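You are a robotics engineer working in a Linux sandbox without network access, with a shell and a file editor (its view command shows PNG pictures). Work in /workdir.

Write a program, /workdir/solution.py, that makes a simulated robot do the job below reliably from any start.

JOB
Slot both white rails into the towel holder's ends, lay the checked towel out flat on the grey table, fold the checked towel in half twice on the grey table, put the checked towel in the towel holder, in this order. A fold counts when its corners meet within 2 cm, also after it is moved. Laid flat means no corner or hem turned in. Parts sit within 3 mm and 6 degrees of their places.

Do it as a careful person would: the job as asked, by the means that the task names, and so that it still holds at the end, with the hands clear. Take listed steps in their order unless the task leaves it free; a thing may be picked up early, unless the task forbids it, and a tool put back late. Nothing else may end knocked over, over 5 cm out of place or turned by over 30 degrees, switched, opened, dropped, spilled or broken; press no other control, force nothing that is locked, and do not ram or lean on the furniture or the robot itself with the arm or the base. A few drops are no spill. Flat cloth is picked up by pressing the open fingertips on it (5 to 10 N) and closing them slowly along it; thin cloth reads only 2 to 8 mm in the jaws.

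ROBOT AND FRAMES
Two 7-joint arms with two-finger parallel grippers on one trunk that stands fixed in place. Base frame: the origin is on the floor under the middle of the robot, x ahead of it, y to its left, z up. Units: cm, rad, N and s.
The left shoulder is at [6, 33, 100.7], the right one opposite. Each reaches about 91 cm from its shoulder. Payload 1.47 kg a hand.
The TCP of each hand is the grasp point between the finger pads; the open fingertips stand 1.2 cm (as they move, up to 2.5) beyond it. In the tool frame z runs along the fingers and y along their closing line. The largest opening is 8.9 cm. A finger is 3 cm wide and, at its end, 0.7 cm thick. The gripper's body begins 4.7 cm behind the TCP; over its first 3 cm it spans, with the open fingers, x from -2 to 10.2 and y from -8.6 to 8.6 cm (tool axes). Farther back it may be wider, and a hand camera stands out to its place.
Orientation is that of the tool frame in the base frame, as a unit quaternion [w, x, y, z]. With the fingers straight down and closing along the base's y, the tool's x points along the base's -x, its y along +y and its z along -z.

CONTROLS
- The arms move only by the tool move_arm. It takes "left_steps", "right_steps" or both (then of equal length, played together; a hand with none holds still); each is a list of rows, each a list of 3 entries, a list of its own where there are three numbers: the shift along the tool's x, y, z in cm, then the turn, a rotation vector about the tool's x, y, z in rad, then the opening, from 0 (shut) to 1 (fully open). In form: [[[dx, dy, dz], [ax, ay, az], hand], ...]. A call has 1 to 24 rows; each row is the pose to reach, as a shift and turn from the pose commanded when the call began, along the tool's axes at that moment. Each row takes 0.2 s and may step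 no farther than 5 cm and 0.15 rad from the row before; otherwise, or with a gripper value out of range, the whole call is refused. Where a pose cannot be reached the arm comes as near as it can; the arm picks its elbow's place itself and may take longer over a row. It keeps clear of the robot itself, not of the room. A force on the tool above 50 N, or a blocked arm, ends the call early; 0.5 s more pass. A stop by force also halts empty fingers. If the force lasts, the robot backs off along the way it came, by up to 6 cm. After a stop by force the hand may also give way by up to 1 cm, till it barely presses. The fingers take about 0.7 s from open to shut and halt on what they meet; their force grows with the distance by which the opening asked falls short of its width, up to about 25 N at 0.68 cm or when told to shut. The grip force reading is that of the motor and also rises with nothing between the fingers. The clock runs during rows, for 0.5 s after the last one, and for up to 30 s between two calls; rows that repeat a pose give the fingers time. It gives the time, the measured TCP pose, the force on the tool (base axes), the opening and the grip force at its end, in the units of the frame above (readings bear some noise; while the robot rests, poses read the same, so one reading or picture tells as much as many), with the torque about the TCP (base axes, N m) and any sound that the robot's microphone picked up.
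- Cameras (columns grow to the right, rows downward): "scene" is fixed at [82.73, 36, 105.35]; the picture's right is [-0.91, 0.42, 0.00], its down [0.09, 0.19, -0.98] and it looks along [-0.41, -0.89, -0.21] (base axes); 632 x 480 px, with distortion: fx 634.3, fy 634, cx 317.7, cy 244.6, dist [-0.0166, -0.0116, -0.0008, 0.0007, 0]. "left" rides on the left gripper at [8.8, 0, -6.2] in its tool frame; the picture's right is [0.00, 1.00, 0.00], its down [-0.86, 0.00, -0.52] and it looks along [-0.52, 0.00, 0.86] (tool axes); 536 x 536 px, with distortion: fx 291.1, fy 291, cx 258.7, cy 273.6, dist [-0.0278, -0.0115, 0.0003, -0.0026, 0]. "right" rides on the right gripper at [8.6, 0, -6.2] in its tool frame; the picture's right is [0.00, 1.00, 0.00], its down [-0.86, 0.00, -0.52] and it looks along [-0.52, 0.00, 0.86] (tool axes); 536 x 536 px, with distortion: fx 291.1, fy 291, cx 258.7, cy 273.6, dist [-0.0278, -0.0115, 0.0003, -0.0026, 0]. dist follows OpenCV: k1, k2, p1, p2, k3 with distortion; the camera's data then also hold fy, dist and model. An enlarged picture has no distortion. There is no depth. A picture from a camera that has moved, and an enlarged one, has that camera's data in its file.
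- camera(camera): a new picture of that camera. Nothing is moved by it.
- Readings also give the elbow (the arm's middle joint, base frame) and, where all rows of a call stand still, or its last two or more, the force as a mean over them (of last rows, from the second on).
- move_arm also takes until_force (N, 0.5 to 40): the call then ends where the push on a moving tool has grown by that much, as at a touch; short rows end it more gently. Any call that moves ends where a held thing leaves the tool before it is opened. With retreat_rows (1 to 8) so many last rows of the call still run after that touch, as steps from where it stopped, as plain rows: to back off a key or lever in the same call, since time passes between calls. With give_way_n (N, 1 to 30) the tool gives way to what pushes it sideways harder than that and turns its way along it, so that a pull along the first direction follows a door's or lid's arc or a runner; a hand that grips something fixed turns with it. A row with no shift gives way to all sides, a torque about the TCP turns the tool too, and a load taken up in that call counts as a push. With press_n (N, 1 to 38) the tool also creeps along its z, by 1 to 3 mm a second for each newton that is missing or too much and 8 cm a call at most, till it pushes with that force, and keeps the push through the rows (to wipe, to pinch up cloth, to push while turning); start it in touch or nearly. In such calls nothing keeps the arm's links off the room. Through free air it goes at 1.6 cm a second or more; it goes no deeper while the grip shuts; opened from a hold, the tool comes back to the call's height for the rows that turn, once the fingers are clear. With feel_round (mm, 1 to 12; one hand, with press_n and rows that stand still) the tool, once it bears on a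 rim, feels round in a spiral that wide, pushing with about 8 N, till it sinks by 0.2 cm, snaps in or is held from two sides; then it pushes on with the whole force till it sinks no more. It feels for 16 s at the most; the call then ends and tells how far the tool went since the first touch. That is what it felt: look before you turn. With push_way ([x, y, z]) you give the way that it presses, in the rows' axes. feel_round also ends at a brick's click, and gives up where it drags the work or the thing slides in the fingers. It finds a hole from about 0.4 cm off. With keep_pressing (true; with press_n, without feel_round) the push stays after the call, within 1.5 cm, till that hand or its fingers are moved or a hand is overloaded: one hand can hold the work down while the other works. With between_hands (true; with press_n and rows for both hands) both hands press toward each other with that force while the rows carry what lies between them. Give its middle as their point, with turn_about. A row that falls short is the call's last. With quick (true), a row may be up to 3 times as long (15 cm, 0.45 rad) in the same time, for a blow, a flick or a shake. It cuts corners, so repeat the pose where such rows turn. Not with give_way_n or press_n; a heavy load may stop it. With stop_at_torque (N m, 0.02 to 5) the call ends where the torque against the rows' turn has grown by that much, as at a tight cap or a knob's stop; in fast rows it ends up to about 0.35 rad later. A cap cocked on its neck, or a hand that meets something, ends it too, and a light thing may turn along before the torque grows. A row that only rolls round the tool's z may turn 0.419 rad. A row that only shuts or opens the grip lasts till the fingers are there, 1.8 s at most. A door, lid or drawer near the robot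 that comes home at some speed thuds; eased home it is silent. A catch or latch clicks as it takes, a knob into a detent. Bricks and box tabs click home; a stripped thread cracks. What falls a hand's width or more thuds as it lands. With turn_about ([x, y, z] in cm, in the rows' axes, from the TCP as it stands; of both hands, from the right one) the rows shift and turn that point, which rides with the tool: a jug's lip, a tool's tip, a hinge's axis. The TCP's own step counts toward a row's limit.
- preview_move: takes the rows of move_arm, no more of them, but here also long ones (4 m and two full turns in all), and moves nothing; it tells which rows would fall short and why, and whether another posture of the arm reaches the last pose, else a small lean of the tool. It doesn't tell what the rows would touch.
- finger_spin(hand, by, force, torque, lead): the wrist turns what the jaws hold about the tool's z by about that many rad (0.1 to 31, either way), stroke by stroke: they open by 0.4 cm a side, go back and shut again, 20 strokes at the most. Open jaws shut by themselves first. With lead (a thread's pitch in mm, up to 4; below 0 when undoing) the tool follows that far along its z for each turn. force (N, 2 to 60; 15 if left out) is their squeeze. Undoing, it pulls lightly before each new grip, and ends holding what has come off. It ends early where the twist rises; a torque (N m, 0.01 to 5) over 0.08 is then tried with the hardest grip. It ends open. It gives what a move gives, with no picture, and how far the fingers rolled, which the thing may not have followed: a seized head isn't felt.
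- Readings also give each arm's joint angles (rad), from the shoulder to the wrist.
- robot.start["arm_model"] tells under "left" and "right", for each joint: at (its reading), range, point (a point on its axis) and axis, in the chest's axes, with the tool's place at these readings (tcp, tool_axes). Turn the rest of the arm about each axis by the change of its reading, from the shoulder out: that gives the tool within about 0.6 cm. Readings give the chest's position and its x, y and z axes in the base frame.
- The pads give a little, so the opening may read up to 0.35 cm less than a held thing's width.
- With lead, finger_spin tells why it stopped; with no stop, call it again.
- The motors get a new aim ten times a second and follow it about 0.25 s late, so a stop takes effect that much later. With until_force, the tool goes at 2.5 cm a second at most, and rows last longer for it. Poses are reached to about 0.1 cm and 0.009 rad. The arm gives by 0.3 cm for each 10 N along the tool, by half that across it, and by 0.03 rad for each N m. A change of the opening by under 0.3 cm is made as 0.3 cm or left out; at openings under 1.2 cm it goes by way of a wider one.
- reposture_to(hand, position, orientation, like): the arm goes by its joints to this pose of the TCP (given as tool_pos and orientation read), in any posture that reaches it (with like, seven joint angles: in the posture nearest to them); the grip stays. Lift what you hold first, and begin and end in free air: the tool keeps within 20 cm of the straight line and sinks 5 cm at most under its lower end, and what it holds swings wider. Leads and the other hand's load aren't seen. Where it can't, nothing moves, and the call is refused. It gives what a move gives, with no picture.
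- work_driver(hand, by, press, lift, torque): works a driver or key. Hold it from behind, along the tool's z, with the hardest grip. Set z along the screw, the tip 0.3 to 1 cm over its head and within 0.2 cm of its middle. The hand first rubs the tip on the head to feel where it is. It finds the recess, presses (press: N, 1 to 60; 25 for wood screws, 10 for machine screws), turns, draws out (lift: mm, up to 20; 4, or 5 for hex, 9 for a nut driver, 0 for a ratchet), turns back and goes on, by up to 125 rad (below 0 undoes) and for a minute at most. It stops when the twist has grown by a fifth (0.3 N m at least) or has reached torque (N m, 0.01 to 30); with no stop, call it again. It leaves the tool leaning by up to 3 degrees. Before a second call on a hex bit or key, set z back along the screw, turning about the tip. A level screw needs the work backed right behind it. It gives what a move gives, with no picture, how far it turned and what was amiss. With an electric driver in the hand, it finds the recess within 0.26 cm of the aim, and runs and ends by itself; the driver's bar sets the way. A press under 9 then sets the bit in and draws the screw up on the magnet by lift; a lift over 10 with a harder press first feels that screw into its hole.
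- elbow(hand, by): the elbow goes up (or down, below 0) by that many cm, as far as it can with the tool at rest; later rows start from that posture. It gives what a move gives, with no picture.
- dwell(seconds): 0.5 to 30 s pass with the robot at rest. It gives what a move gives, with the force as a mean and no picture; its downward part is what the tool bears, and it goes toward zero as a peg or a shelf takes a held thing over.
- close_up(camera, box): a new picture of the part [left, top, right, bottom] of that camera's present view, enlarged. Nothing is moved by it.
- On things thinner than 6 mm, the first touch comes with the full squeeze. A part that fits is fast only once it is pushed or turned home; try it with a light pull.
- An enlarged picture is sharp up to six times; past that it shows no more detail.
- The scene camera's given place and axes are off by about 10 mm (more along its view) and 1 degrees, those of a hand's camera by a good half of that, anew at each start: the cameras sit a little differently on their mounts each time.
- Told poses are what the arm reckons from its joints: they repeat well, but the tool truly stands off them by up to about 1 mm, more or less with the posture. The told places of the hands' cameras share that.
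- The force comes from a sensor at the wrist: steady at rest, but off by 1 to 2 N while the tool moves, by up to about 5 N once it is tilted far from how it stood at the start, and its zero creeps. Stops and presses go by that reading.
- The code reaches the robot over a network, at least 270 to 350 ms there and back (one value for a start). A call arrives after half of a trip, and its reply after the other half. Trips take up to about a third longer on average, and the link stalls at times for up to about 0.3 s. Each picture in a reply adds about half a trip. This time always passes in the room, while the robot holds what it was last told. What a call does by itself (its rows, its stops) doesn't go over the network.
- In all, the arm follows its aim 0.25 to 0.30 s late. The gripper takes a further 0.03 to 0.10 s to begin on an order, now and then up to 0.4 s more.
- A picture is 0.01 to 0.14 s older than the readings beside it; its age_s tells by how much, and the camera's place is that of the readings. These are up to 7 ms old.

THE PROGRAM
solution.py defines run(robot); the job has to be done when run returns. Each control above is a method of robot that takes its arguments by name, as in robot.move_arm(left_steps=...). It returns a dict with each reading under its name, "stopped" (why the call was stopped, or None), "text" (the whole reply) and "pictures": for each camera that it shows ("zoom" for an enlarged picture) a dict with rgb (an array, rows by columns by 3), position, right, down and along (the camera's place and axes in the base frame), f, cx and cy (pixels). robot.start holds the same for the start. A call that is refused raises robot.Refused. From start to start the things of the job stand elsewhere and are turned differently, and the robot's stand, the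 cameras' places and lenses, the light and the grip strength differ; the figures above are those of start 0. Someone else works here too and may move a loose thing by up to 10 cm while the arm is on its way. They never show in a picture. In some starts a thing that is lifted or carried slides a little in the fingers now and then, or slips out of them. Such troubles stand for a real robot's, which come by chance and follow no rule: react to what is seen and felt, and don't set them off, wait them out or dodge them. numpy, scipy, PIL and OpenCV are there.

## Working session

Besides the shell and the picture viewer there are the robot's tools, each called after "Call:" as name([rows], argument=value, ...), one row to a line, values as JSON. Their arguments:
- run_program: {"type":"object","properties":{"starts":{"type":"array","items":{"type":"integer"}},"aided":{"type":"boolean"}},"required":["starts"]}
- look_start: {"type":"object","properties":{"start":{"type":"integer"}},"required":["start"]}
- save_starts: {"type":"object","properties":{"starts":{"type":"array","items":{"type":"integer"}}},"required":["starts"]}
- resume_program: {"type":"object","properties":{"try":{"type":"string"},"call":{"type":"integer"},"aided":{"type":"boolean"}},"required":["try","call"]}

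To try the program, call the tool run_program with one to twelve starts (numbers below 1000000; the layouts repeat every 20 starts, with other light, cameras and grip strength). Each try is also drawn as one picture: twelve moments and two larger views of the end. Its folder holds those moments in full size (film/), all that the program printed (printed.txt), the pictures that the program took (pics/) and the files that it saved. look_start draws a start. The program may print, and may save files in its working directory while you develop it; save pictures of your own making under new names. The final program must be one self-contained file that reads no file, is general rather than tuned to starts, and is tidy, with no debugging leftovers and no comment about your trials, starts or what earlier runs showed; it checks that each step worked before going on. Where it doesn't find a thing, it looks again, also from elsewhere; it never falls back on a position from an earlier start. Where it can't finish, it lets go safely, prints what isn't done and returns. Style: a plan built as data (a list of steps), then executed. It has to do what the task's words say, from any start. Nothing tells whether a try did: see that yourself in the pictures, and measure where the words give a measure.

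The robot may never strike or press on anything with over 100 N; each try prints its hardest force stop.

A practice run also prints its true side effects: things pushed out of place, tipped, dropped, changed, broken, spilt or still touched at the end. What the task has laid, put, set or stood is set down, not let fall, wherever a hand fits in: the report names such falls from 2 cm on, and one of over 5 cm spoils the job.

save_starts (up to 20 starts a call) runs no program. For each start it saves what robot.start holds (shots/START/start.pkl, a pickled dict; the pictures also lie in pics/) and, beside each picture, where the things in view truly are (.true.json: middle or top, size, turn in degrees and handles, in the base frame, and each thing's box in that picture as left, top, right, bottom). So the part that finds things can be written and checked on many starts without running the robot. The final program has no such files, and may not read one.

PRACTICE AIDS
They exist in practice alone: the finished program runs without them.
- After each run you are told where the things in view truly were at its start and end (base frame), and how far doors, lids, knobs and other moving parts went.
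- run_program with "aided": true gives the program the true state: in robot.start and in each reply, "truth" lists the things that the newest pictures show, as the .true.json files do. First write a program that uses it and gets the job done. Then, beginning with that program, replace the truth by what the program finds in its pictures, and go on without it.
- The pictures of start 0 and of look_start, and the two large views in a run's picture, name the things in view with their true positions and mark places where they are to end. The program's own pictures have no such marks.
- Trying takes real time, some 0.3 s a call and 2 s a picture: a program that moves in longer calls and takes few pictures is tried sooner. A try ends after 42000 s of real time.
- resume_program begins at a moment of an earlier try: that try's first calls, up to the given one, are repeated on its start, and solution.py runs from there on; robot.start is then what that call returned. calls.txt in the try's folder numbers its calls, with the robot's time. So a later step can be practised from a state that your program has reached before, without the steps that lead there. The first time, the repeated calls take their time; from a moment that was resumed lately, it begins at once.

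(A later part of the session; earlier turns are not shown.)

```bash
cd /workdir && wc -l src/* && ls dev runs | tail -80
```

```text
    76 src/00_head.py
   243 src/10_arms.py
   146 src/20_view.py
   288 src/30_holder.py
   299 src/40_rails.py
   247 src/50_cloth.py
   447 src/60_towel.py
   160 src/70_folds.py
   161 src/80_stow.py
    92 src/90_plan.py
  2159 total
056_start177
057_start180
057_start182
057_start183
057_start185
057_start186
057_start187
057_start188
057_start190
057_start192
057_start193
057_start195
057_start199
058_start190
059_start200
059_start201
059_start202
059_start203
059_start204
059_start206
059_start207
059_start208
059_start209
059_start211
059_start213
059_start214
060_start200
061_start200
062_start200
063_start200
064_start200
065_start200
066_start200
067_start200
068_start200
069_start200
070_start200
071_start200
072_start200
073_start200
074_start200
075_start200
076_start200
077_start200
078_start220
078_start221
078_start223
078_start227
078_start228
078_start229
078_start230
078_start231
078_start233
078_start235
078_start238
078_start239
079_start220
079_start221
079_start223
079_start230
079_start231
079_start233
080_start220
080_start221
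080_start227
080_start228
080_start231
080_start233
081_start240
081_start241
081_start242
081_start243
081_start244
081_start245
081_start246
081_start247
081_start249
081_start250
081_start252
081_start253
```

```bash
cd /workdir && cat src/00_head* src/10_arms* src/20_view*
```

```text
"""Slot two rails into a towel holder, spread a towel, fold it twice and lay it in the holder.

Lengths are in cm, angles in rad, forces in N; places are in the robot's base frame.
"""
import collections
import contextlib
import itertools
import math
from dataclasses import dataclass, replace
from functools import partial
from typing import Callable

import cv2
import numpy as np
from scipy import ndimage, optimize
from scipy.spatial.transform import Rotation

PI = math.pi
HANDS = ("left", "right")
TABLE_Z = 74.0


class Trouble(Exception):
    """A step did not go as planned."""


class Slipped(Trouble):
    """A hand has lost what it held."""


class Missed(Trouble):
    """The jaws have shut without what they were to take."""


class OutOfReach(Trouble):
    """An arm has stopped short of its pose."""


def unit(v):
    v = np.asarray(v, float)
    return v / np.linalg.norm(v)


def heading(angle):
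    return np.array([math.cos(angle), math.sin(angle)])


def angle_of(v):
    return math.atan2(v[1], v[0])


def left_of(v):
    return np.array([-v[1], v[0]])


def at_height(xy, z):
    xy = np.asarray(xy, float)[..., :2]
    return np.concatenate([xy, np.full(xy.shape[:-1] + (1,), float(z))], axis=-1)


def nearest_turn(angle, near, period=PI):
    """The angle, give or take whole periods, that lies closest to near."""
    return angle + period * round((near - angle) / period)


def excess(value, least, most):
    """How far a value lies outside a range."""
    return abs(value - np.clip(value, least, most))


def rectangle(centre, angle, length, width):
    along = heading(angle)
    signs = np.array([[1, 1], [-1, 1], [-1, -1], [1, -1]]) / 2
    return np.asarray(centre)[:2] + signs[:, :1] * length * along + signs[:, 1:] * width * left_of(along)


# ---------------------------------------------------------------- arms

SHOULDER = {"left": np.array([6.0, 33.0, 100.7]), "right": np.array([6.0, -33.0, 100.7])}
WRIST_BACK, WRIST_ASIDE, WRIST_RANGE = 24.68, 7.6, 63.8
FULL_GAP, FINGER_WIDTH, FINGER_THICKNESS = 8.89, 3.0, 0.7
ROWS_PER_CALL = 24
ROW_TURN = 0.135


def orientation(yaw, lean=(0.0, 0.0)):
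    """Tool axes with the fingers down, turned by yaw and then leant toward the given (x, y).

    At yaw 0 the jaws close along y and the camera is on the robot's side.
    """
    tip = Rotation.from_rotvec([lean[1], -lean[0], 0.0])
    return (tip * Rotation.from_euler("z", yaw)).as_matrix() @ np.diag([-1.0, 1.0, -1.0])


def outward(hand, pos):
    return unit(np.asarray(pos)[:2] - SHOULDER[hand][:2])


def easy_yaw(hand, pos):
    """The yaw in the middle of the wrist's range."""
    return angle_of(outward(hand, pos)) + PI


def closing_yaw(hand, pos, line):
    """The easier of the two yaws that close the jaws along this line."""
    return nearest_turn(angle_of(line) - PI / 2, easy_yaw(hand, pos))


def stretch(hand, pos, axes):
    """How far the wrist is from the shoulder in this pose."""
    span = np.asarray(pos) - WRIST_BACK * axes[:, 2] - SHOULDER[hand]
    along = span @ axes[:, 2]
    return math.hypot(along, math.sqrt(max(span @ span - along**2, 0.0)) - WRIST_ASIDE)


def lean_to_reach(hand, pos, lean=(0.0, 0.0), way=None, limit=WRIST_RANGE):
    """The given lean, with as little added along way (default: outward) as brings pos into reach."""
    out = outward(hand, pos)
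    way = out if way is None else unit(way) * math.copysign(1.0, np.dot(way, out))
    lean = np.asarray(lean, float)
    amounts = np.arange(0.0, 1.8, 0.01)
    spans = []
    for amount in amounts:
        spans.append(stretch(hand, pos, orientation(0.0, lean + amount * way)))
        if spans[-1] <= limit:
            break
    return lean + amounts[int(np.argmin(spans))] * way


def tip_length(gap):
    """How far the fingertips stand beyond the TCP at this opening."""
    return 2.5 - 0.0155 * gap**2


@dataclass
class Aim:
    """Where a hand is to go. A yaw or gap of None stays as it is."""
    pos: np.ndarray
    yaw: float = None
    gap: float = None
    lean: tuple = (0.0, 0.0)

    @classmethod
    def of(cls, pos, axes):
        fingers = axes[:, 2]
        sideways = np.linalg.norm(fingers[:2])
        lean = fingers[:2] * math.atan2(sideways, -fingers[2]) / max(sideways, 1e-9)
        turn = orientation(0.0, lean).T @ axes
        return cls(pos, -math.atan2(turn[1, 0], turn[0, 0]), None, lean)


def fingertips_at(hand, point, yaw, gap=None, lean=(0.0, 0.0)):
    """The pose that has the fingertips over this point, with their lowest edge at its height.

    Near the table the hand leans for reach across its closing line, so that both fingers stay level.
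    """
    pos, length = np.asarray(point, float) + [0, 0, 2.5], tip_length(gap or 0.0)
    half_size = np.array([FINGER_WIDTH / 2, (gap or 0.0) / 2 + FINGER_THICKNESS])
    low = point[2] < TABLE_Z + 10 and abs(heading(yaw) @ outward(hand, pos)) > 0.5
    for _ in range(3):
        full_lean = lean_to_reach(hand, pos, lean, heading(yaw) if low else None)
        axes = orientation(yaw, full_lean)
        pos = point - length * axes[:, 2] + [0, 0, half_size @ abs(axes[2, :2])]
    return Aim(pos, yaw, gap, full_lean)


PARKED = {"left": Aim(np.array([28.0, 38.0, 108.0]), PI, FULL_GAP),
          "right": Aim(np.array([21.0, -66.0, 108.0]), PI, FULL_GAP)}
PLAIN_POSTURE = {"left": [-0.2, 0.0, 0.0, 2.1, 0.0, 1.2, 0.0], "right": [-1.1, -0.2, 0.0, 2.1, 0.0, 1.2, 0.0]}
CLEAR_Z = 98.0


class Arms:
    """Moves the hands along straight legs and keeps their latest readings."""

    def __init__(self, robot):
        self.robot = robot
        self.readings = dict(robot.start)
        self.gap = {hand: self.width(hand) for hand in HANDS}
        self.holding = set()

    def call(self, control, **arguments):
        try:
            reply = getattr(self.robot, control)(**arguments)
        except self.robot.Refused as refusal:
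            raise Trouble(f"{control} was refused: {refusal}") from refusal
        if control != "preview_move":
            self.readings.update(reply)
        return reply

    def pos(self, hand):
        return np.array(self.readings[hand + "_tool_pos"], float)

    def axes(self, hand):
        w, x, y, z = self.readings[hand + "_orientation"]
        return Rotation.from_quat([x, y, z, w]).as_matrix()

    def width(self, hand):
        return self.readings[hand + "_gripper_width"]

    def force(self, hand):
        return np.array(self.readings[hand + "_wrist_force"], float)

    def here(self, hand):
        """The present pose as an Aim."""
        aim = Aim.of(self.pos(hand), self.axes(hand))
        roll = self.readings[hand + "_joint angles"][6] * (1 if hand == "left" else -1)
        return replace(aim, yaw=nearest_turn(aim.yaw, easy_yaw(hand, aim.pos) + roll, 2 * PI), gap=self.gap[hand])

    def _frames(self, legs, step):
        """Poses, one for each row, that lead through the legs; a leg maps hands to Aims."""
        last = {hand: self.here(hand) for leg in legs for hand in leg}
        frames = []
        for leg in legs:
            goal = dict(last)
            for hand, aim in leg.items():
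                pos = np.asarray(aim.pos, float)
                yaw = last[hand].yaw if aim.yaw is None else nearest_turn(aim.yaw, easy_yaw(hand, pos), 2 * PI)
                goal[hand] = Aim(pos, yaw, last[hand].gap if aim.gap is None else aim.gap, lean_to_reach(hand, pos, aim.lean))
            count = max(max(np.linalg.norm(goal[hand].pos - last[hand].pos) / step,
                            math.hypot(goal[hand].yaw - last[hand].yaw,
                                       np.linalg.norm(goal[hand].lean - last[hand].lean)) / ROW_TURN, 1)
                        for hand in goal)
            while True:
                part = [{hand: self._between(hand, last[hand], goal[hand], share) for hand in goal}
                        for share in np.linspace(0, 1, math.ceil(count) + 1)]
                turns = [Rotation.from_matrix(a[hand][1].T @ b[hand][1]).magnitude()
                         for a, b in zip(part, part[1:]) for hand in goal]
                if max(turns) <= ROW_TURN or count > 150:
                    break
                count *= 1.15
            frames += part[1:]
            last = goal
        return frames

    @staticmethod
    def _between(hand, start, end, share):
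        pos = start.pos + share * (end.pos - start.pos)
        lean = lean_to_reach(hand, pos, start.lean + share * (end.lean - start.lean), limit=WRIST_RANGE + 0.7)
        return pos, orientation(start.yaw + share * (end.yaw - start.yaw), lean), end.gap

    def _rows(self, frames):
        rows = {}
        for hand in frames[0]:
            pos, axes = self.pos(hand), self.axes(hand)
            rows[hand + "_steps"] = [
                [(axes.T @ (p - pos)).tolist(), Rotation.from_matrix(axes.T @ r).as_rotvec().tolist(),
                 float(np.clip(gap / FULL_GAP, 0, 1))] for p, r, gap in (frame[hand] for frame in frames)]
        return rows

    def _away(self, frame):
        """How far the hands are from a frame; a radian counts as 5 cm."""
        return max(math.dist(pos, self.pos(hand)) + 5 * Rotation.from_matrix(axes.T @ self.axes(hand)).magnitude()
                   for hand, (pos, axes, _) in frame.items())

    def play(self, frames, **options):
        """Runs the frames. True if they all ran, False if a touch that was asked for ended them.

        After a row that falls just short, the rest still run.
        """
        while frames:
            part, frames = frames[:ROWS_PER_CALL], frames[ROWS_PER_CALL:]
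            reply = self.call("move_arm", **self._rows(part), **options)
            self.gap.update({hand: frame[2] for hand, frame in part[-1].items()})
            stopped, reached = reply["stopped"], min(range(len(part)), key=lambda k: self._away(part[k]))
            if stopped and "left the tool" in stopped:
                if any(f"{hand} hand" in stopped for hand in self.holding):
                    raise Slipped(stopped)
                frames = part[reached:] + frames
            elif stopped and "until_force" in options and "limit" not in stopped:
                return False
            elif stopped:
                raise Trouble(stopped)
            elif "out of reach" in reply["text"]:
                log("SHORT", reply["t"], reached, len(part), self._away(part[reached]), [line for line in reply["text"].splitlines() if "out of reach" in line], [reply[hand + "_joint angles"] for hand in part[0]])
                if self._away(part[reached]) > 1.8:
                    raise OutOfReach(next(line for line in reply["text"].splitlines() if "out of reach" in line))
                frames = part[reached + 1:] + frames
        return True

    def go(self, *legs, step=4.5, rest=0, **options):
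        """Moves through the legs, at most step a row, then rests for so many rows."""
        frames = self._frames(legs, step)
        return self.play(frames + frames[-1:] * rest, **options)

    def step_through(self, legs, **options):
        """Moves through the legs with one row for each."""
        self.play([{hand: (aim.pos, orientation(aim.yaw, aim.lean), aim.gap) for hand, aim in leg.items()} for leg in legs], **options)

    def can_go(self, *legs):
        frames = self._frames(legs, 4.5)
        keep = np.unique(np.linspace(0, len(frames) - 1, ROWS_PER_CALL).round().astype(int))
        return "every row is in reach" in self.call("preview_move", **self._rows([frames[i] for i in keep]))

    def shifted(self, hand, shift, gap=None):
        """The Aim that moves a hand by a shift without turning it."""
        return Aim(self.pos(hand) + shift, None, gap, self.here(hand).lean)

    def is_parked(self, hand):
        joints = np.subtract(self.readings[hand + "_joint angles"], PLAIN_POSTURE[hand])
        return math.dist(self.pos(hand), PARKED[hand].pos) < 2 and abs(joints[:6]).max() < 1.0

    def park(self, hands=HANDS):
        """Lifts these hands and takes them aside. An arm that has got twisted goes back to its plain posture."""
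        hands = [hand for hand in hands if not self.is_parked(hand)]
        if hands:
            with contextlib.suppress(OutOfReach):
                self.go({hand: self.shifted(hand, [0, 0, max(0.0, CLEAR_Z - self.pos(hand)[2])]) for hand in hands},
                        {hand: PARKED[hand] for hand in hands})
        for hand in itertools.filterfalse(self.is_parked, hands):
            log("REPOSTURE", hand, self.readings["t"], self.pos(hand), self.readings[hand + "_joint angles"])
            x, y, z, w = Rotation.from_matrix(orientation(PARKED[hand].yaw)).as_quat()
            self.call("reposture_to", hand=hand, position=PARKED[hand].pos.tolist(), orientation=[w, x, y, z], like=PLAIN_POSTURE[hand])
            log("   ->", self.readings["t"], self.pos(hand), self.readings[hand + "_joint angles"])

    def fingertips(self, hand):
        return self.pos(hand) + tip_length(self.width(hand)) * self.axes(hand)[:, 2]


# ---------------------------------------------------------------- pictures

LENS = np.array([8.6, 0.0, -6.4])
CLEAR_TILT = 0.27
CLEAR_WAY = np.array([-math.sin(CLEAR_TILT), 0.0, math.cos(CLEAR_TILT)])


def tone(colours):
    red, green, blue = np.moveaxis(np.log(colours + 4.0), -1, 0)
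    return np.stack([red - green, green - blue, green], axis=-1)


class View:
    """A picture of a hand camera. mount (a turn and a shift in the camera's axes) corrects its stated place."""

    def __init__(self, picture, mount, hand_open=True):
        self.hand_open = hand_open
        self.rgb = np.asarray(picture["rgb"])
        self.mount = mount
        self.stated_place = np.array(picture["position"], float)
        self.stated_axes = np.array([picture["right"], picture["down"], picture["along"]], float).T
        self.focal = np.array([picture["f"], picture.get("fy", picture["f"])], float)
        self.middle = np.array([picture["cx"], picture["cy"]], float)
        self.dist = np.array(picture.get("dist", np.zeros(5)), float)
        tones = tone(self.rgb[:int(self.middle[1]):4, ::4].astype(np.float32)).reshape(-1, 3)
        pale = tones[(tones[:, 0] < 0.13) & (abs(tones[:, 1] - 0.1) < 0.17) & (tones[:, 2] > 4.4)]
        self.table_tone = np.median(pale if len(pale) else tones, axis=0)

    def pose(self, mount=None):
        mount = self.mount if mount is None else mount
        return (self.stated_place + self.stated_axes @ mount[3:],
                self.stated_axes @ Rotation.from_rotvec(mount[:3]).as_matrix())

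    def project(self, points, mount=None):
        place, axes = self.pose(mount)
        local = (points - place) @ axes
        x, y = np.moveaxis(np.clip(local[..., :2] / np.maximum(local[..., 2:], 1e-3), -1.3, 1.3), -1, 0)
        k1, k2, p1, p2, k3 = self.dist
        r2 = x * x + y * y
        scale = 1 + r2 * (k1 + r2 * (k2 + r2 * k3))
        bent = np.stack([x * scale + 2 * p1 * x * y + p2 * (r2 + 2 * x * x),
                         y * scale + p1 * (r2 + 2 * y * y) + 2 * p2 * x * y], axis=-1)
        return bent * self.focal + self.middle

    def clear(self, pixels):
        """Which pixels lie inside the picture and beside the hand."""
        height, width = self.rgb.shape[:2]
        x, y = np.moveaxis((pixels - self.middle) / self.focal, -1, 0)
        inside = (pixels > 2).all(-1) & (pixels[..., 0] < width - 3) & (pixels[..., 1] < height - 3)
        beside = abs(x) < 0.27 if self.hand_open else (abs(x) < 0.14) | (abs(x) > 0.42)
        return inside & ((y < 0.13) | (beside & (y < 0.62)))

    def colours(self, pixels):
        pixels = pixels.astype(np.float32)
        return cv2.remap(self.rgb.astype(np.float32), pixels[..., 0], pixels[..., 1], cv2.INTER_LINEAR,
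                         borderMode=cv2.BORDER_REPLICATE)

    def tones(self, points):
        """Redness, yellowness and lightness against the table at a grid of points, and which are in view."""
        pixels = self.project(points)
        return tone(self.colours(pixels)) - self.table_tone, self.clear(pixels)


class Eye:
    """The right hand's camera."""

    def __init__(self, arms):
        self.arms = arms
        self.mount = np.zeros(6)

    def snap(self):
        picture = self.arms.call("camera", camera="right")["pictures"]["right"]
        return View(picture, self.mount, self.arms.width("right") > 8)

    @staticmethod
    def aim_at(target, distance, yaw):
        """A pose that has the target amid the clear part of the picture, as steeply as the arm can."""
        for slant in np.arange(0.0, 1.0, 0.05):
            lean = -CLEAR_TILT * heading(yaw) + slant * outward("right", target)
            axes = orientation(yaw, lean)
            pos = np.asarray(target) - axes @ (distance * CLEAR_WAY + LENS)
            if stretch("right", pos, axes) <= WRIST_RANGE:
                break
        return Aim(pos, yaw, FULL_GAP, lean)

    def look(self, target, distance, yaw=PI / 2):
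        """A picture of the target, from as near to the chosen pose as the arm comes."""
        leg = {"right": self.aim_at(at_height(target, TABLE_Z), distance, yaw)}
        try:
            self.arms.go(leg, rest=1)
        except OutOfReach:
            self.arms.park(["right"])
            with contextlib.suppress(OutOfReach):
                self.arms.go(leg, rest=1)
        return self.snap()


class Chart:
    """A square grid over the table, for pictures redrawn as if from straight above. Rows run along x."""

    def __init__(self, centre, half, cell):
        self.cell = cell
        self.origin = np.asarray(centre, float)[:2] - half
        self.size = int(2 * half / cell) + 1
        self.points = self.origin + cell * np.moveaxis(np.indices((self.size, self.size)), 0, -1)

    def draw(self, view, z=TABLE_Z):
        return view.tones(at_height(self.points, z))

    def place(self, pixels):
        """Table coordinates of OpenCV points."""
        return self.origin + self.cell * np.asarray(pixels, float)[..., ::-1]

    def pixel(self, points):
        return ((np.asarray(points, float)[..., :2] - self.origin) / self.cell)[..., ::-1]

    def disc(self, radius):
        size = 2 * max(1, round(radius / self.cell)) + 1
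        return cv2.getStructuringElement(cv2.MORPH_ELLIPSE, (size, size))

    def tidy(self, mask, close, clean):
        """The mask with gaps up to one radius closed and specks up to the other removed."""
        mask = cv2.morphologyEx(mask.astype(np.uint8), cv2.MORPH_CLOSE, self.disc(close))
        return cv2.morphologyEx(mask, cv2.MORPH_OPEN, self.disc(clean)) > 0

    def grown(self, mask, radius):
        return cv2.dilate(mask.astype(np.uint8), self.disc(radius)) > 0

    def patches(self, mask, least_area):
        """The connected parts of a mask, largest first."""
        labels, count = ndimage.label(mask)
        areas = np.bincount(labels.ravel(), minlength=count + 1)[1:] * self.cell**2
        return [labels == k + 1 for k in np.argsort(-areas) if areas[k] >= least_area]

    def box_round(self, mask):
        """Centre, direction of the long side, length and width of the least rectangle round a mask."""
        corners = cv2.boxPoints(cv2.minAreaRect(self.points[mask].astype(np.float32))).astype(float)
        short, long = sorted([corners[1] - corners[0], corners[2] - corners[1]], key=np.linalg.norm)
        return corners.mean(0), angle_of(long), np.linalg.norm(long), np.linalg.norm(short)

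    def fill(self, polygon):
        mask = np.zeros((self.size, self.size), np.uint8)
        cv2.fillPoly(mask, [np.int32(np.round(self.pixel(polygon) * 16))], 1, shift=4)
        return mask > 0
```

```bash
cd /workdir && cat src/50_cloth* 
```

```text
# ---------------------------------------------------------------- seeing the towel and the free table

TOWEL_LENGTH, TOWEL_WIDTH = 47.2, 33.2
CLOTH_Z = TABLE_Z + 0.2
OUTLINE_STEP = 0.15
TRUE_CORNER = 1.5


def is_yellow(tones):
    return (tones[..., 1] > 0.38) & (tones[..., 1] > 1.9 * tones[..., 0])


def fit_line(points):
    """A point on the line through the points, its direction from the first to the last, and their scatter."""
    middle = points.mean(0)
    _, spread, ways = np.linalg.svd(points - middle, full_matrices=False)
    return middle, ways[0] * math.copysign(1.0, ways[0] @ (points[-1] - points[0])), spread[1] / math.sqrt(len(points))


def crossing(one, other):
    """Where two lines, each a point and a direction, meet."""
    return one[0] + one[1] * ((other[0] - one[0]) @ left_of(other[1])) / (one[1] @ left_of(other[1]) + 1e-9)


def side_lengths(corners):
    return np.linalg.norm(corners - np.roll(corners, -1, 0), axis=1)


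@dataclass
class Corner:
    """A pointed place of the towel's outline; its edges lead anticlockwise and clockwise from the tip.

    The lower the flaw, the more it looks like a true corner that lies flat.
    """
    tip: np.ndarray
    edges: np.ndarray
    flaw: float

    @property
    def inward(self):
        return unit(self.edges.sum(0))


class Cloth:
    """The towel as one picture shows it, taken to lie at height z."""

    def __init__(self, view, near, z=CLOTH_Z):
        self.chart = chart = Chart(near, 42, 0.14)
        self.tones, seen = chart.draw(view, z)
        self.yellow = is_yellow(self.tones) & seen
        warmth = ndimage.gaussian_filter(self.tones[..., 0] + self.tones[..., 1], 0.7)
        striped = (warmth > 0.13) & (self.tones[..., 0] < 0.18) & chart.grown(self.yellow, 1.2) & seen
        mask = (striped | self.yellow) & (warmth > cv2.dilate(warmth, chart.disc(0.3)) / 2)
        patches = chart.patches(chart.tidy(mask, 0.55, 0.15), 25)
        if not patches:
            raise Trouble("the towel is not in sight")
        self.mask = ndimage.binary_fill_holes(patches[0])
        self.area = self.mask.sum() * chart.cell**2
        self.centre = chart.points[self.mask].mean(0)
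        self.unseen = chart.grown(~seen, 0.8)
        self.whole = not (self.mask & self.unseen).any()
        self.outline = self._trace()

    def _trace(self):
        """Evenly spaced points round the towel, anticlockwise."""
        contour = max(cv2.findContours(self.mask.astype(np.uint8), cv2.RETR_EXTERNAL, cv2.CHAIN_APPROX_NONE)[0], key=len)
        points = ndimage.gaussian_filter1d(self.chart.place(contour[:, 0]), 1.2, axis=0, mode="wrap")
        if cv2.contourArea(points.astype(np.float32), oriented=True) < 0:
            points = points[::-1]
        run = np.concatenate([[0], np.cumsum(np.linalg.norm(np.diff(points, axis=0), axis=1))])
        return np.stack([np.interp(np.arange(0, run[-1], OUTLINE_STEP), run, column) for column in points.T], axis=1)

    def at(self, layer, points):
        column, row = np.moveaxis(np.clip(self.chart.pixel(points).round().astype(int), 0, self.chart.size - 1), -1, 0)
        return layer[row, column]

    def corners(self):
        """The pointed places of the outline, the most corner-like first."""
        span = round(2.5 / OUTLINE_STEP)
        before, after = self.outline - np.roll(self.outline, span, 0), np.roll(self.outline, -span, 0) - self.outline
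        turns = np.arctan2(before[:, 0] * after[:, 1] - before[:, 1] * after[:, 0], (before * after).sum(1))
        peaks = np.flatnonzero((turns > 0.7) & (turns == ndimage.maximum_filter1d(turns, 2 * span, mode="wrap")))
        return sorted((self._corner(k) for k in peaks if not self.at(self.unseen, self.outline[k])),
                      key=lambda corner: corner.flaw)

    def _corner(self, index):
        """A true corner is square and sharp, and holds one plain, evenly lit check with a stripe on each side."""
        steps = np.arange(round(0.7 / OUTLINE_STEP), round(5.5 / OUTLINE_STEP))
        lines = [fit_line(self.outline.take(index + side * steps, axis=0, mode="wrap")) for side in (1, -1)]
        edges, tip = np.array([line[1] for line in lines]), self.outline[index]
        bluntness = np.linalg.norm(crossing(*lines) - tip)
        if bluntness < 1.2:
            tip = crossing(*lines)
        grid = tip + np.moveaxis(np.meshgrid(*[np.arange(1.2, 6.7, 0.2)] * 2, indexing="ij"), 0, -1) @ edges
        yellow, light = self.at(self.yellow, grid), self.at(self.tones[..., 2], grid)
        flaws = [abs(edges[0] @ edges[1]) / 0.4, max(line[2] for line in lines) / 0.3, bluntness / 1.5,
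                 (1 - yellow[:12, :12].mean()) / 0.2, light[:12, :12].std() / 0.15,
                 yellow[12:, :12].mean(1).min(), yellow[:12, 12:].mean(0).min()]
        return Corner(tip, edges, float(np.linalg.norm(flaws)))

    def tip_toward(self, way):
        """The most corner-like place at the end of the towel that reaches farthest this way."""
        tip = self.outline[np.argmax(self.outline @ way)]
        for corner in self.corners():
            if (tip - corner.tip) @ way < (6 if corner.flaw < TRUE_CORNER else 1.5):
                return corner
        around = self.chart.points[self.mask]
        inward = angle_of(around[np.linalg.norm(around - tip, axis=1) < 6].mean(0) - tip)
        return Corner(tip, np.array([heading(inward - PI / 4), heading(inward + PI / 4)]), 3.0)

    def side_line(self, start, way, length):
        """The line that fits the outline beside a stretch from start along way, and how far the outline covers that."""
        offsets = self.outline - start
        along = offsets @ way
        near = np.flatnonzero((along > 1) & (along < length) & (abs(offsets @ left_of(way)) < 0.7 + 0.12 * along))
        if len(near) < 10:
            return (start, way, math.inf), 0.0
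        return fit_line(self.outline[near[np.argsort(along[near])]]), len(near) * OUTLINE_STEP

    def hem_toward(self, way):
        """The middle of a hem that lies open this way, facing outward, or None. One of its corners may be turned in."""
        for corner, side in itertools.product(self.corners(), (1, -1)):
            along = corner.edges[0 if side > 0 else 1]
            if corner.flaw > TRUE_CORNER or side * left_of(along) @ way > -0.75:
                continue
            (point, along, scatter), covered = self.side_line(corner.tip, along, TOWEL_WIDTH - 6)
            outward = -side * left_of(along)
            start = point + along * ((corner.tip - point) @ along)
            band = self.outline[abs((self.outline - start) @ outward + 4) < 4] - start
            width = (band @ along).max()
            log("hem?", corner.tip, corner.flaw, scatter, covered, width)
            if scatter < 0.45 and covered > TOWEL_WIDTH - 12 and -2.6 < width - TOWEL_WIDTH < 1.5:
                return Spot(start + along * TOWEL_WIDTH / 2, angle_of(outward))
        return None

    def gap_to(self, point):
        return np.linalg.norm(self.outline - point, axis=1).min()

    def quadrangle(self):
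        """The corners of the four-sided figure that fits the outline, anticlockwise from the start of a long side.

        Also gives how far the outline strays from that figure.
        """
        corners = rectangle(*self.chart.box_round(self.mask))
        for _ in range(3):
            lines = []
            for start, end in zip(corners, np.roll(corners, -1, 0)):
                along = (self.outline - start) @ unit(end - start)
                aside = abs((self.outline - start) @ left_of(unit(end - start)))
                near = (along > 1.5) & (along < np.linalg.norm(end - start) - 1.5) & (aside < 4)
                if near.sum() < 10:
                    return corners, math.inf
                lines.append(fit_line(self.outline[near]))
            corners = np.array([crossing(lines[k - 1], lines[k]) for k in range(4)])
        border = np.concatenate([np.linspace(start, end, 40) for start, end in zip(corners, np.roll(corners, -1, 0))])
        gaps = np.linalg.norm(border[:, None] - self.outline, axis=2)
        return corners, max(gaps.min(1).max(), gaps.min(0).max() - 0.3)


@dataclass
class Spot:
    """A place on the table with a direction that counts as ahead."""
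    centre: np.ndarray
    angle: float

    def at(self, ahead, left=0.0):
        return self.centre + ahead * heading(self.angle) + left * left_of(heading(self.angle))

    def moved(self, ahead, left=0.0):
        return Spot(self.at(ahead, left), self.angle)

    def locate(self, point):
        """How far ahead and to the left a point lies."""
        offset = np.asarray(point)[:2] - self.centre
        return offset @ heading(self.angle), offset @ left_of(heading(self.angle))

    def border(self, behind, ahead, right, left):
        corners = [self.at(-behind, -right), self.at(ahead, -right), self.at(ahead, left), self.at(-behind, left)]
        return np.concatenate([np.linspace(corners[k - 1], corners[k], 24) for k in range(4)])


class Table:
    """Where the table top is free, as far as it has been seen."""

    def __init__(self, views, near, holder):
        self.chart = chart = Chart(near, 52, 0.5)
        seen_at_all, taken = np.zeros((2, chart.size, chart.size), bool)
        edges = []
        for view in views:
            tones, seen = chart.draw(view)
            towel = chart.grown(chart.tidy(is_yellow(tones) & seen, 1.0, 0.5), 2.0)
            taken |= seen & ~towel & (np.linalg.norm(tones[..., :2], axis=-1) > 0.17)
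            seen_at_all |= seen
            edges += self._edges(tones, seen & ~towel, near)
        if not edges:
            raise Trouble("the table's edge is not in sight")
        self.edge = max(edges)
        taken = chart.tidy(taken, 1.0, 1.0) | ~seen_at_all
        box = chart.fill(rectangle(holder.centre, holder.angle, *HOLDER_SIZE[:2]))
        brink = chart.points[..., 0] < self.edge
        tall = taken & seen_at_all & ~chart.grown(box, 6) & ~chart.grown(brink, 2)
        self._to = {"anything": self._distances(taken | box | brink), "low things": self._distances(tall | box),
                    "tall things": self._distances(tall)}

    def _edges(self, tones, seen, near):
        """The x of every long, sharp step between the robot and the given place; the last is the table's edge."""
        steps = np.linalg.norm(tones[3:] - tones[:-3], axis=-1)
        steps = ndimage.maximum_filter1d(steps, 3, axis=0)
        usable = seen[3:] & seen[:-3] & (abs(self.chart.points[3:, :, 1] - near[1]) < 22)
        return [x for x, row, use in zip(self.chart.points[:, 0, 0], steps, usable)
                if x < near[0] - 10 and use.sum() > 50 and np.percentile(row[use], 35) > 0.12]

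    def _distances(self, taken):
        return self.chart.cell * (ndimage.distance_transform_edt(~taken) - ndimage.distance_transform_edt(taken))

    def room(self, points, to="anything"):
        """How far the points are from things on the table; "anything" takes in the table's edge."""
        column, row = np.moveaxis(np.clip(self.chart.pixel(points).round().astype(int), 0, self.chart.size - 1), -1, 0)
        return self._to[to][row, column]

    def spots(self, turns, zones, spans):
        """Places for a piece of work, the best first, each well apart from the ones before.

        turns is the range of their direction, against the mean direction of the two arms. Each zone names what
        to keep clear of, by how much, and how far the work extends behind, ahead, to the right and to the left.
        Each span names a point of the robot, a point ahead and to the left of the spot, and a range of distances.
        """
        centres = self.chart.points[::2, ::2].reshape(-1, 2)
        centres = centres[self.room(centres) > 8]
        natural = np.mean([np.arctan2(*(centres - SHOULDER[hand][:2]).T[::-1]) for hand in HANDS], axis=0)
        angles, costs = np.radians(np.arange(-60, 61, 4)), []
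        for angle in angles:
            spot = Spot(np.zeros(2), angle)
            cost = 150 * excess(angle - natural, *turns)**2 + 3 * (angle - natural - np.mean(turns))**2
            for to, wanted, extent in zones:
                cost += 40 * np.maximum(1 - self.room(centres[:, None] + spot.border(*extent), to).min(1) / wanted, 0)**2
            for anchor, point, least, most in spans:
                cost += excess(np.linalg.norm(centres + spot.at(*point) - anchor[:2], axis=1), least, most)**2 / 6
            costs.append(cost)
        costs = np.array(costs)
        for _ in range(12):
            k, j = np.unravel_index(costs.argmin(), costs.shape)
            log("spot", centres[j], math.degrees(angles[k]), float(costs[k, j]), [float(self.room(Spot(centres[j], angles[k]).border(*extent), to).min()) for to, _, extent in zones], np.array([np.linalg.norm(Spot(centres[j], angles[k]).at(*point) - anchor[:2]) for anchor, point, _, _ in spans]).round())
            yield Spot(centres[j], angles[k])
            costs[np.hypot(30 * (angles[:, None] - angles[k]), np.linalg.norm(centres - centres[j], axis=1)) < 4] = np.inf
```

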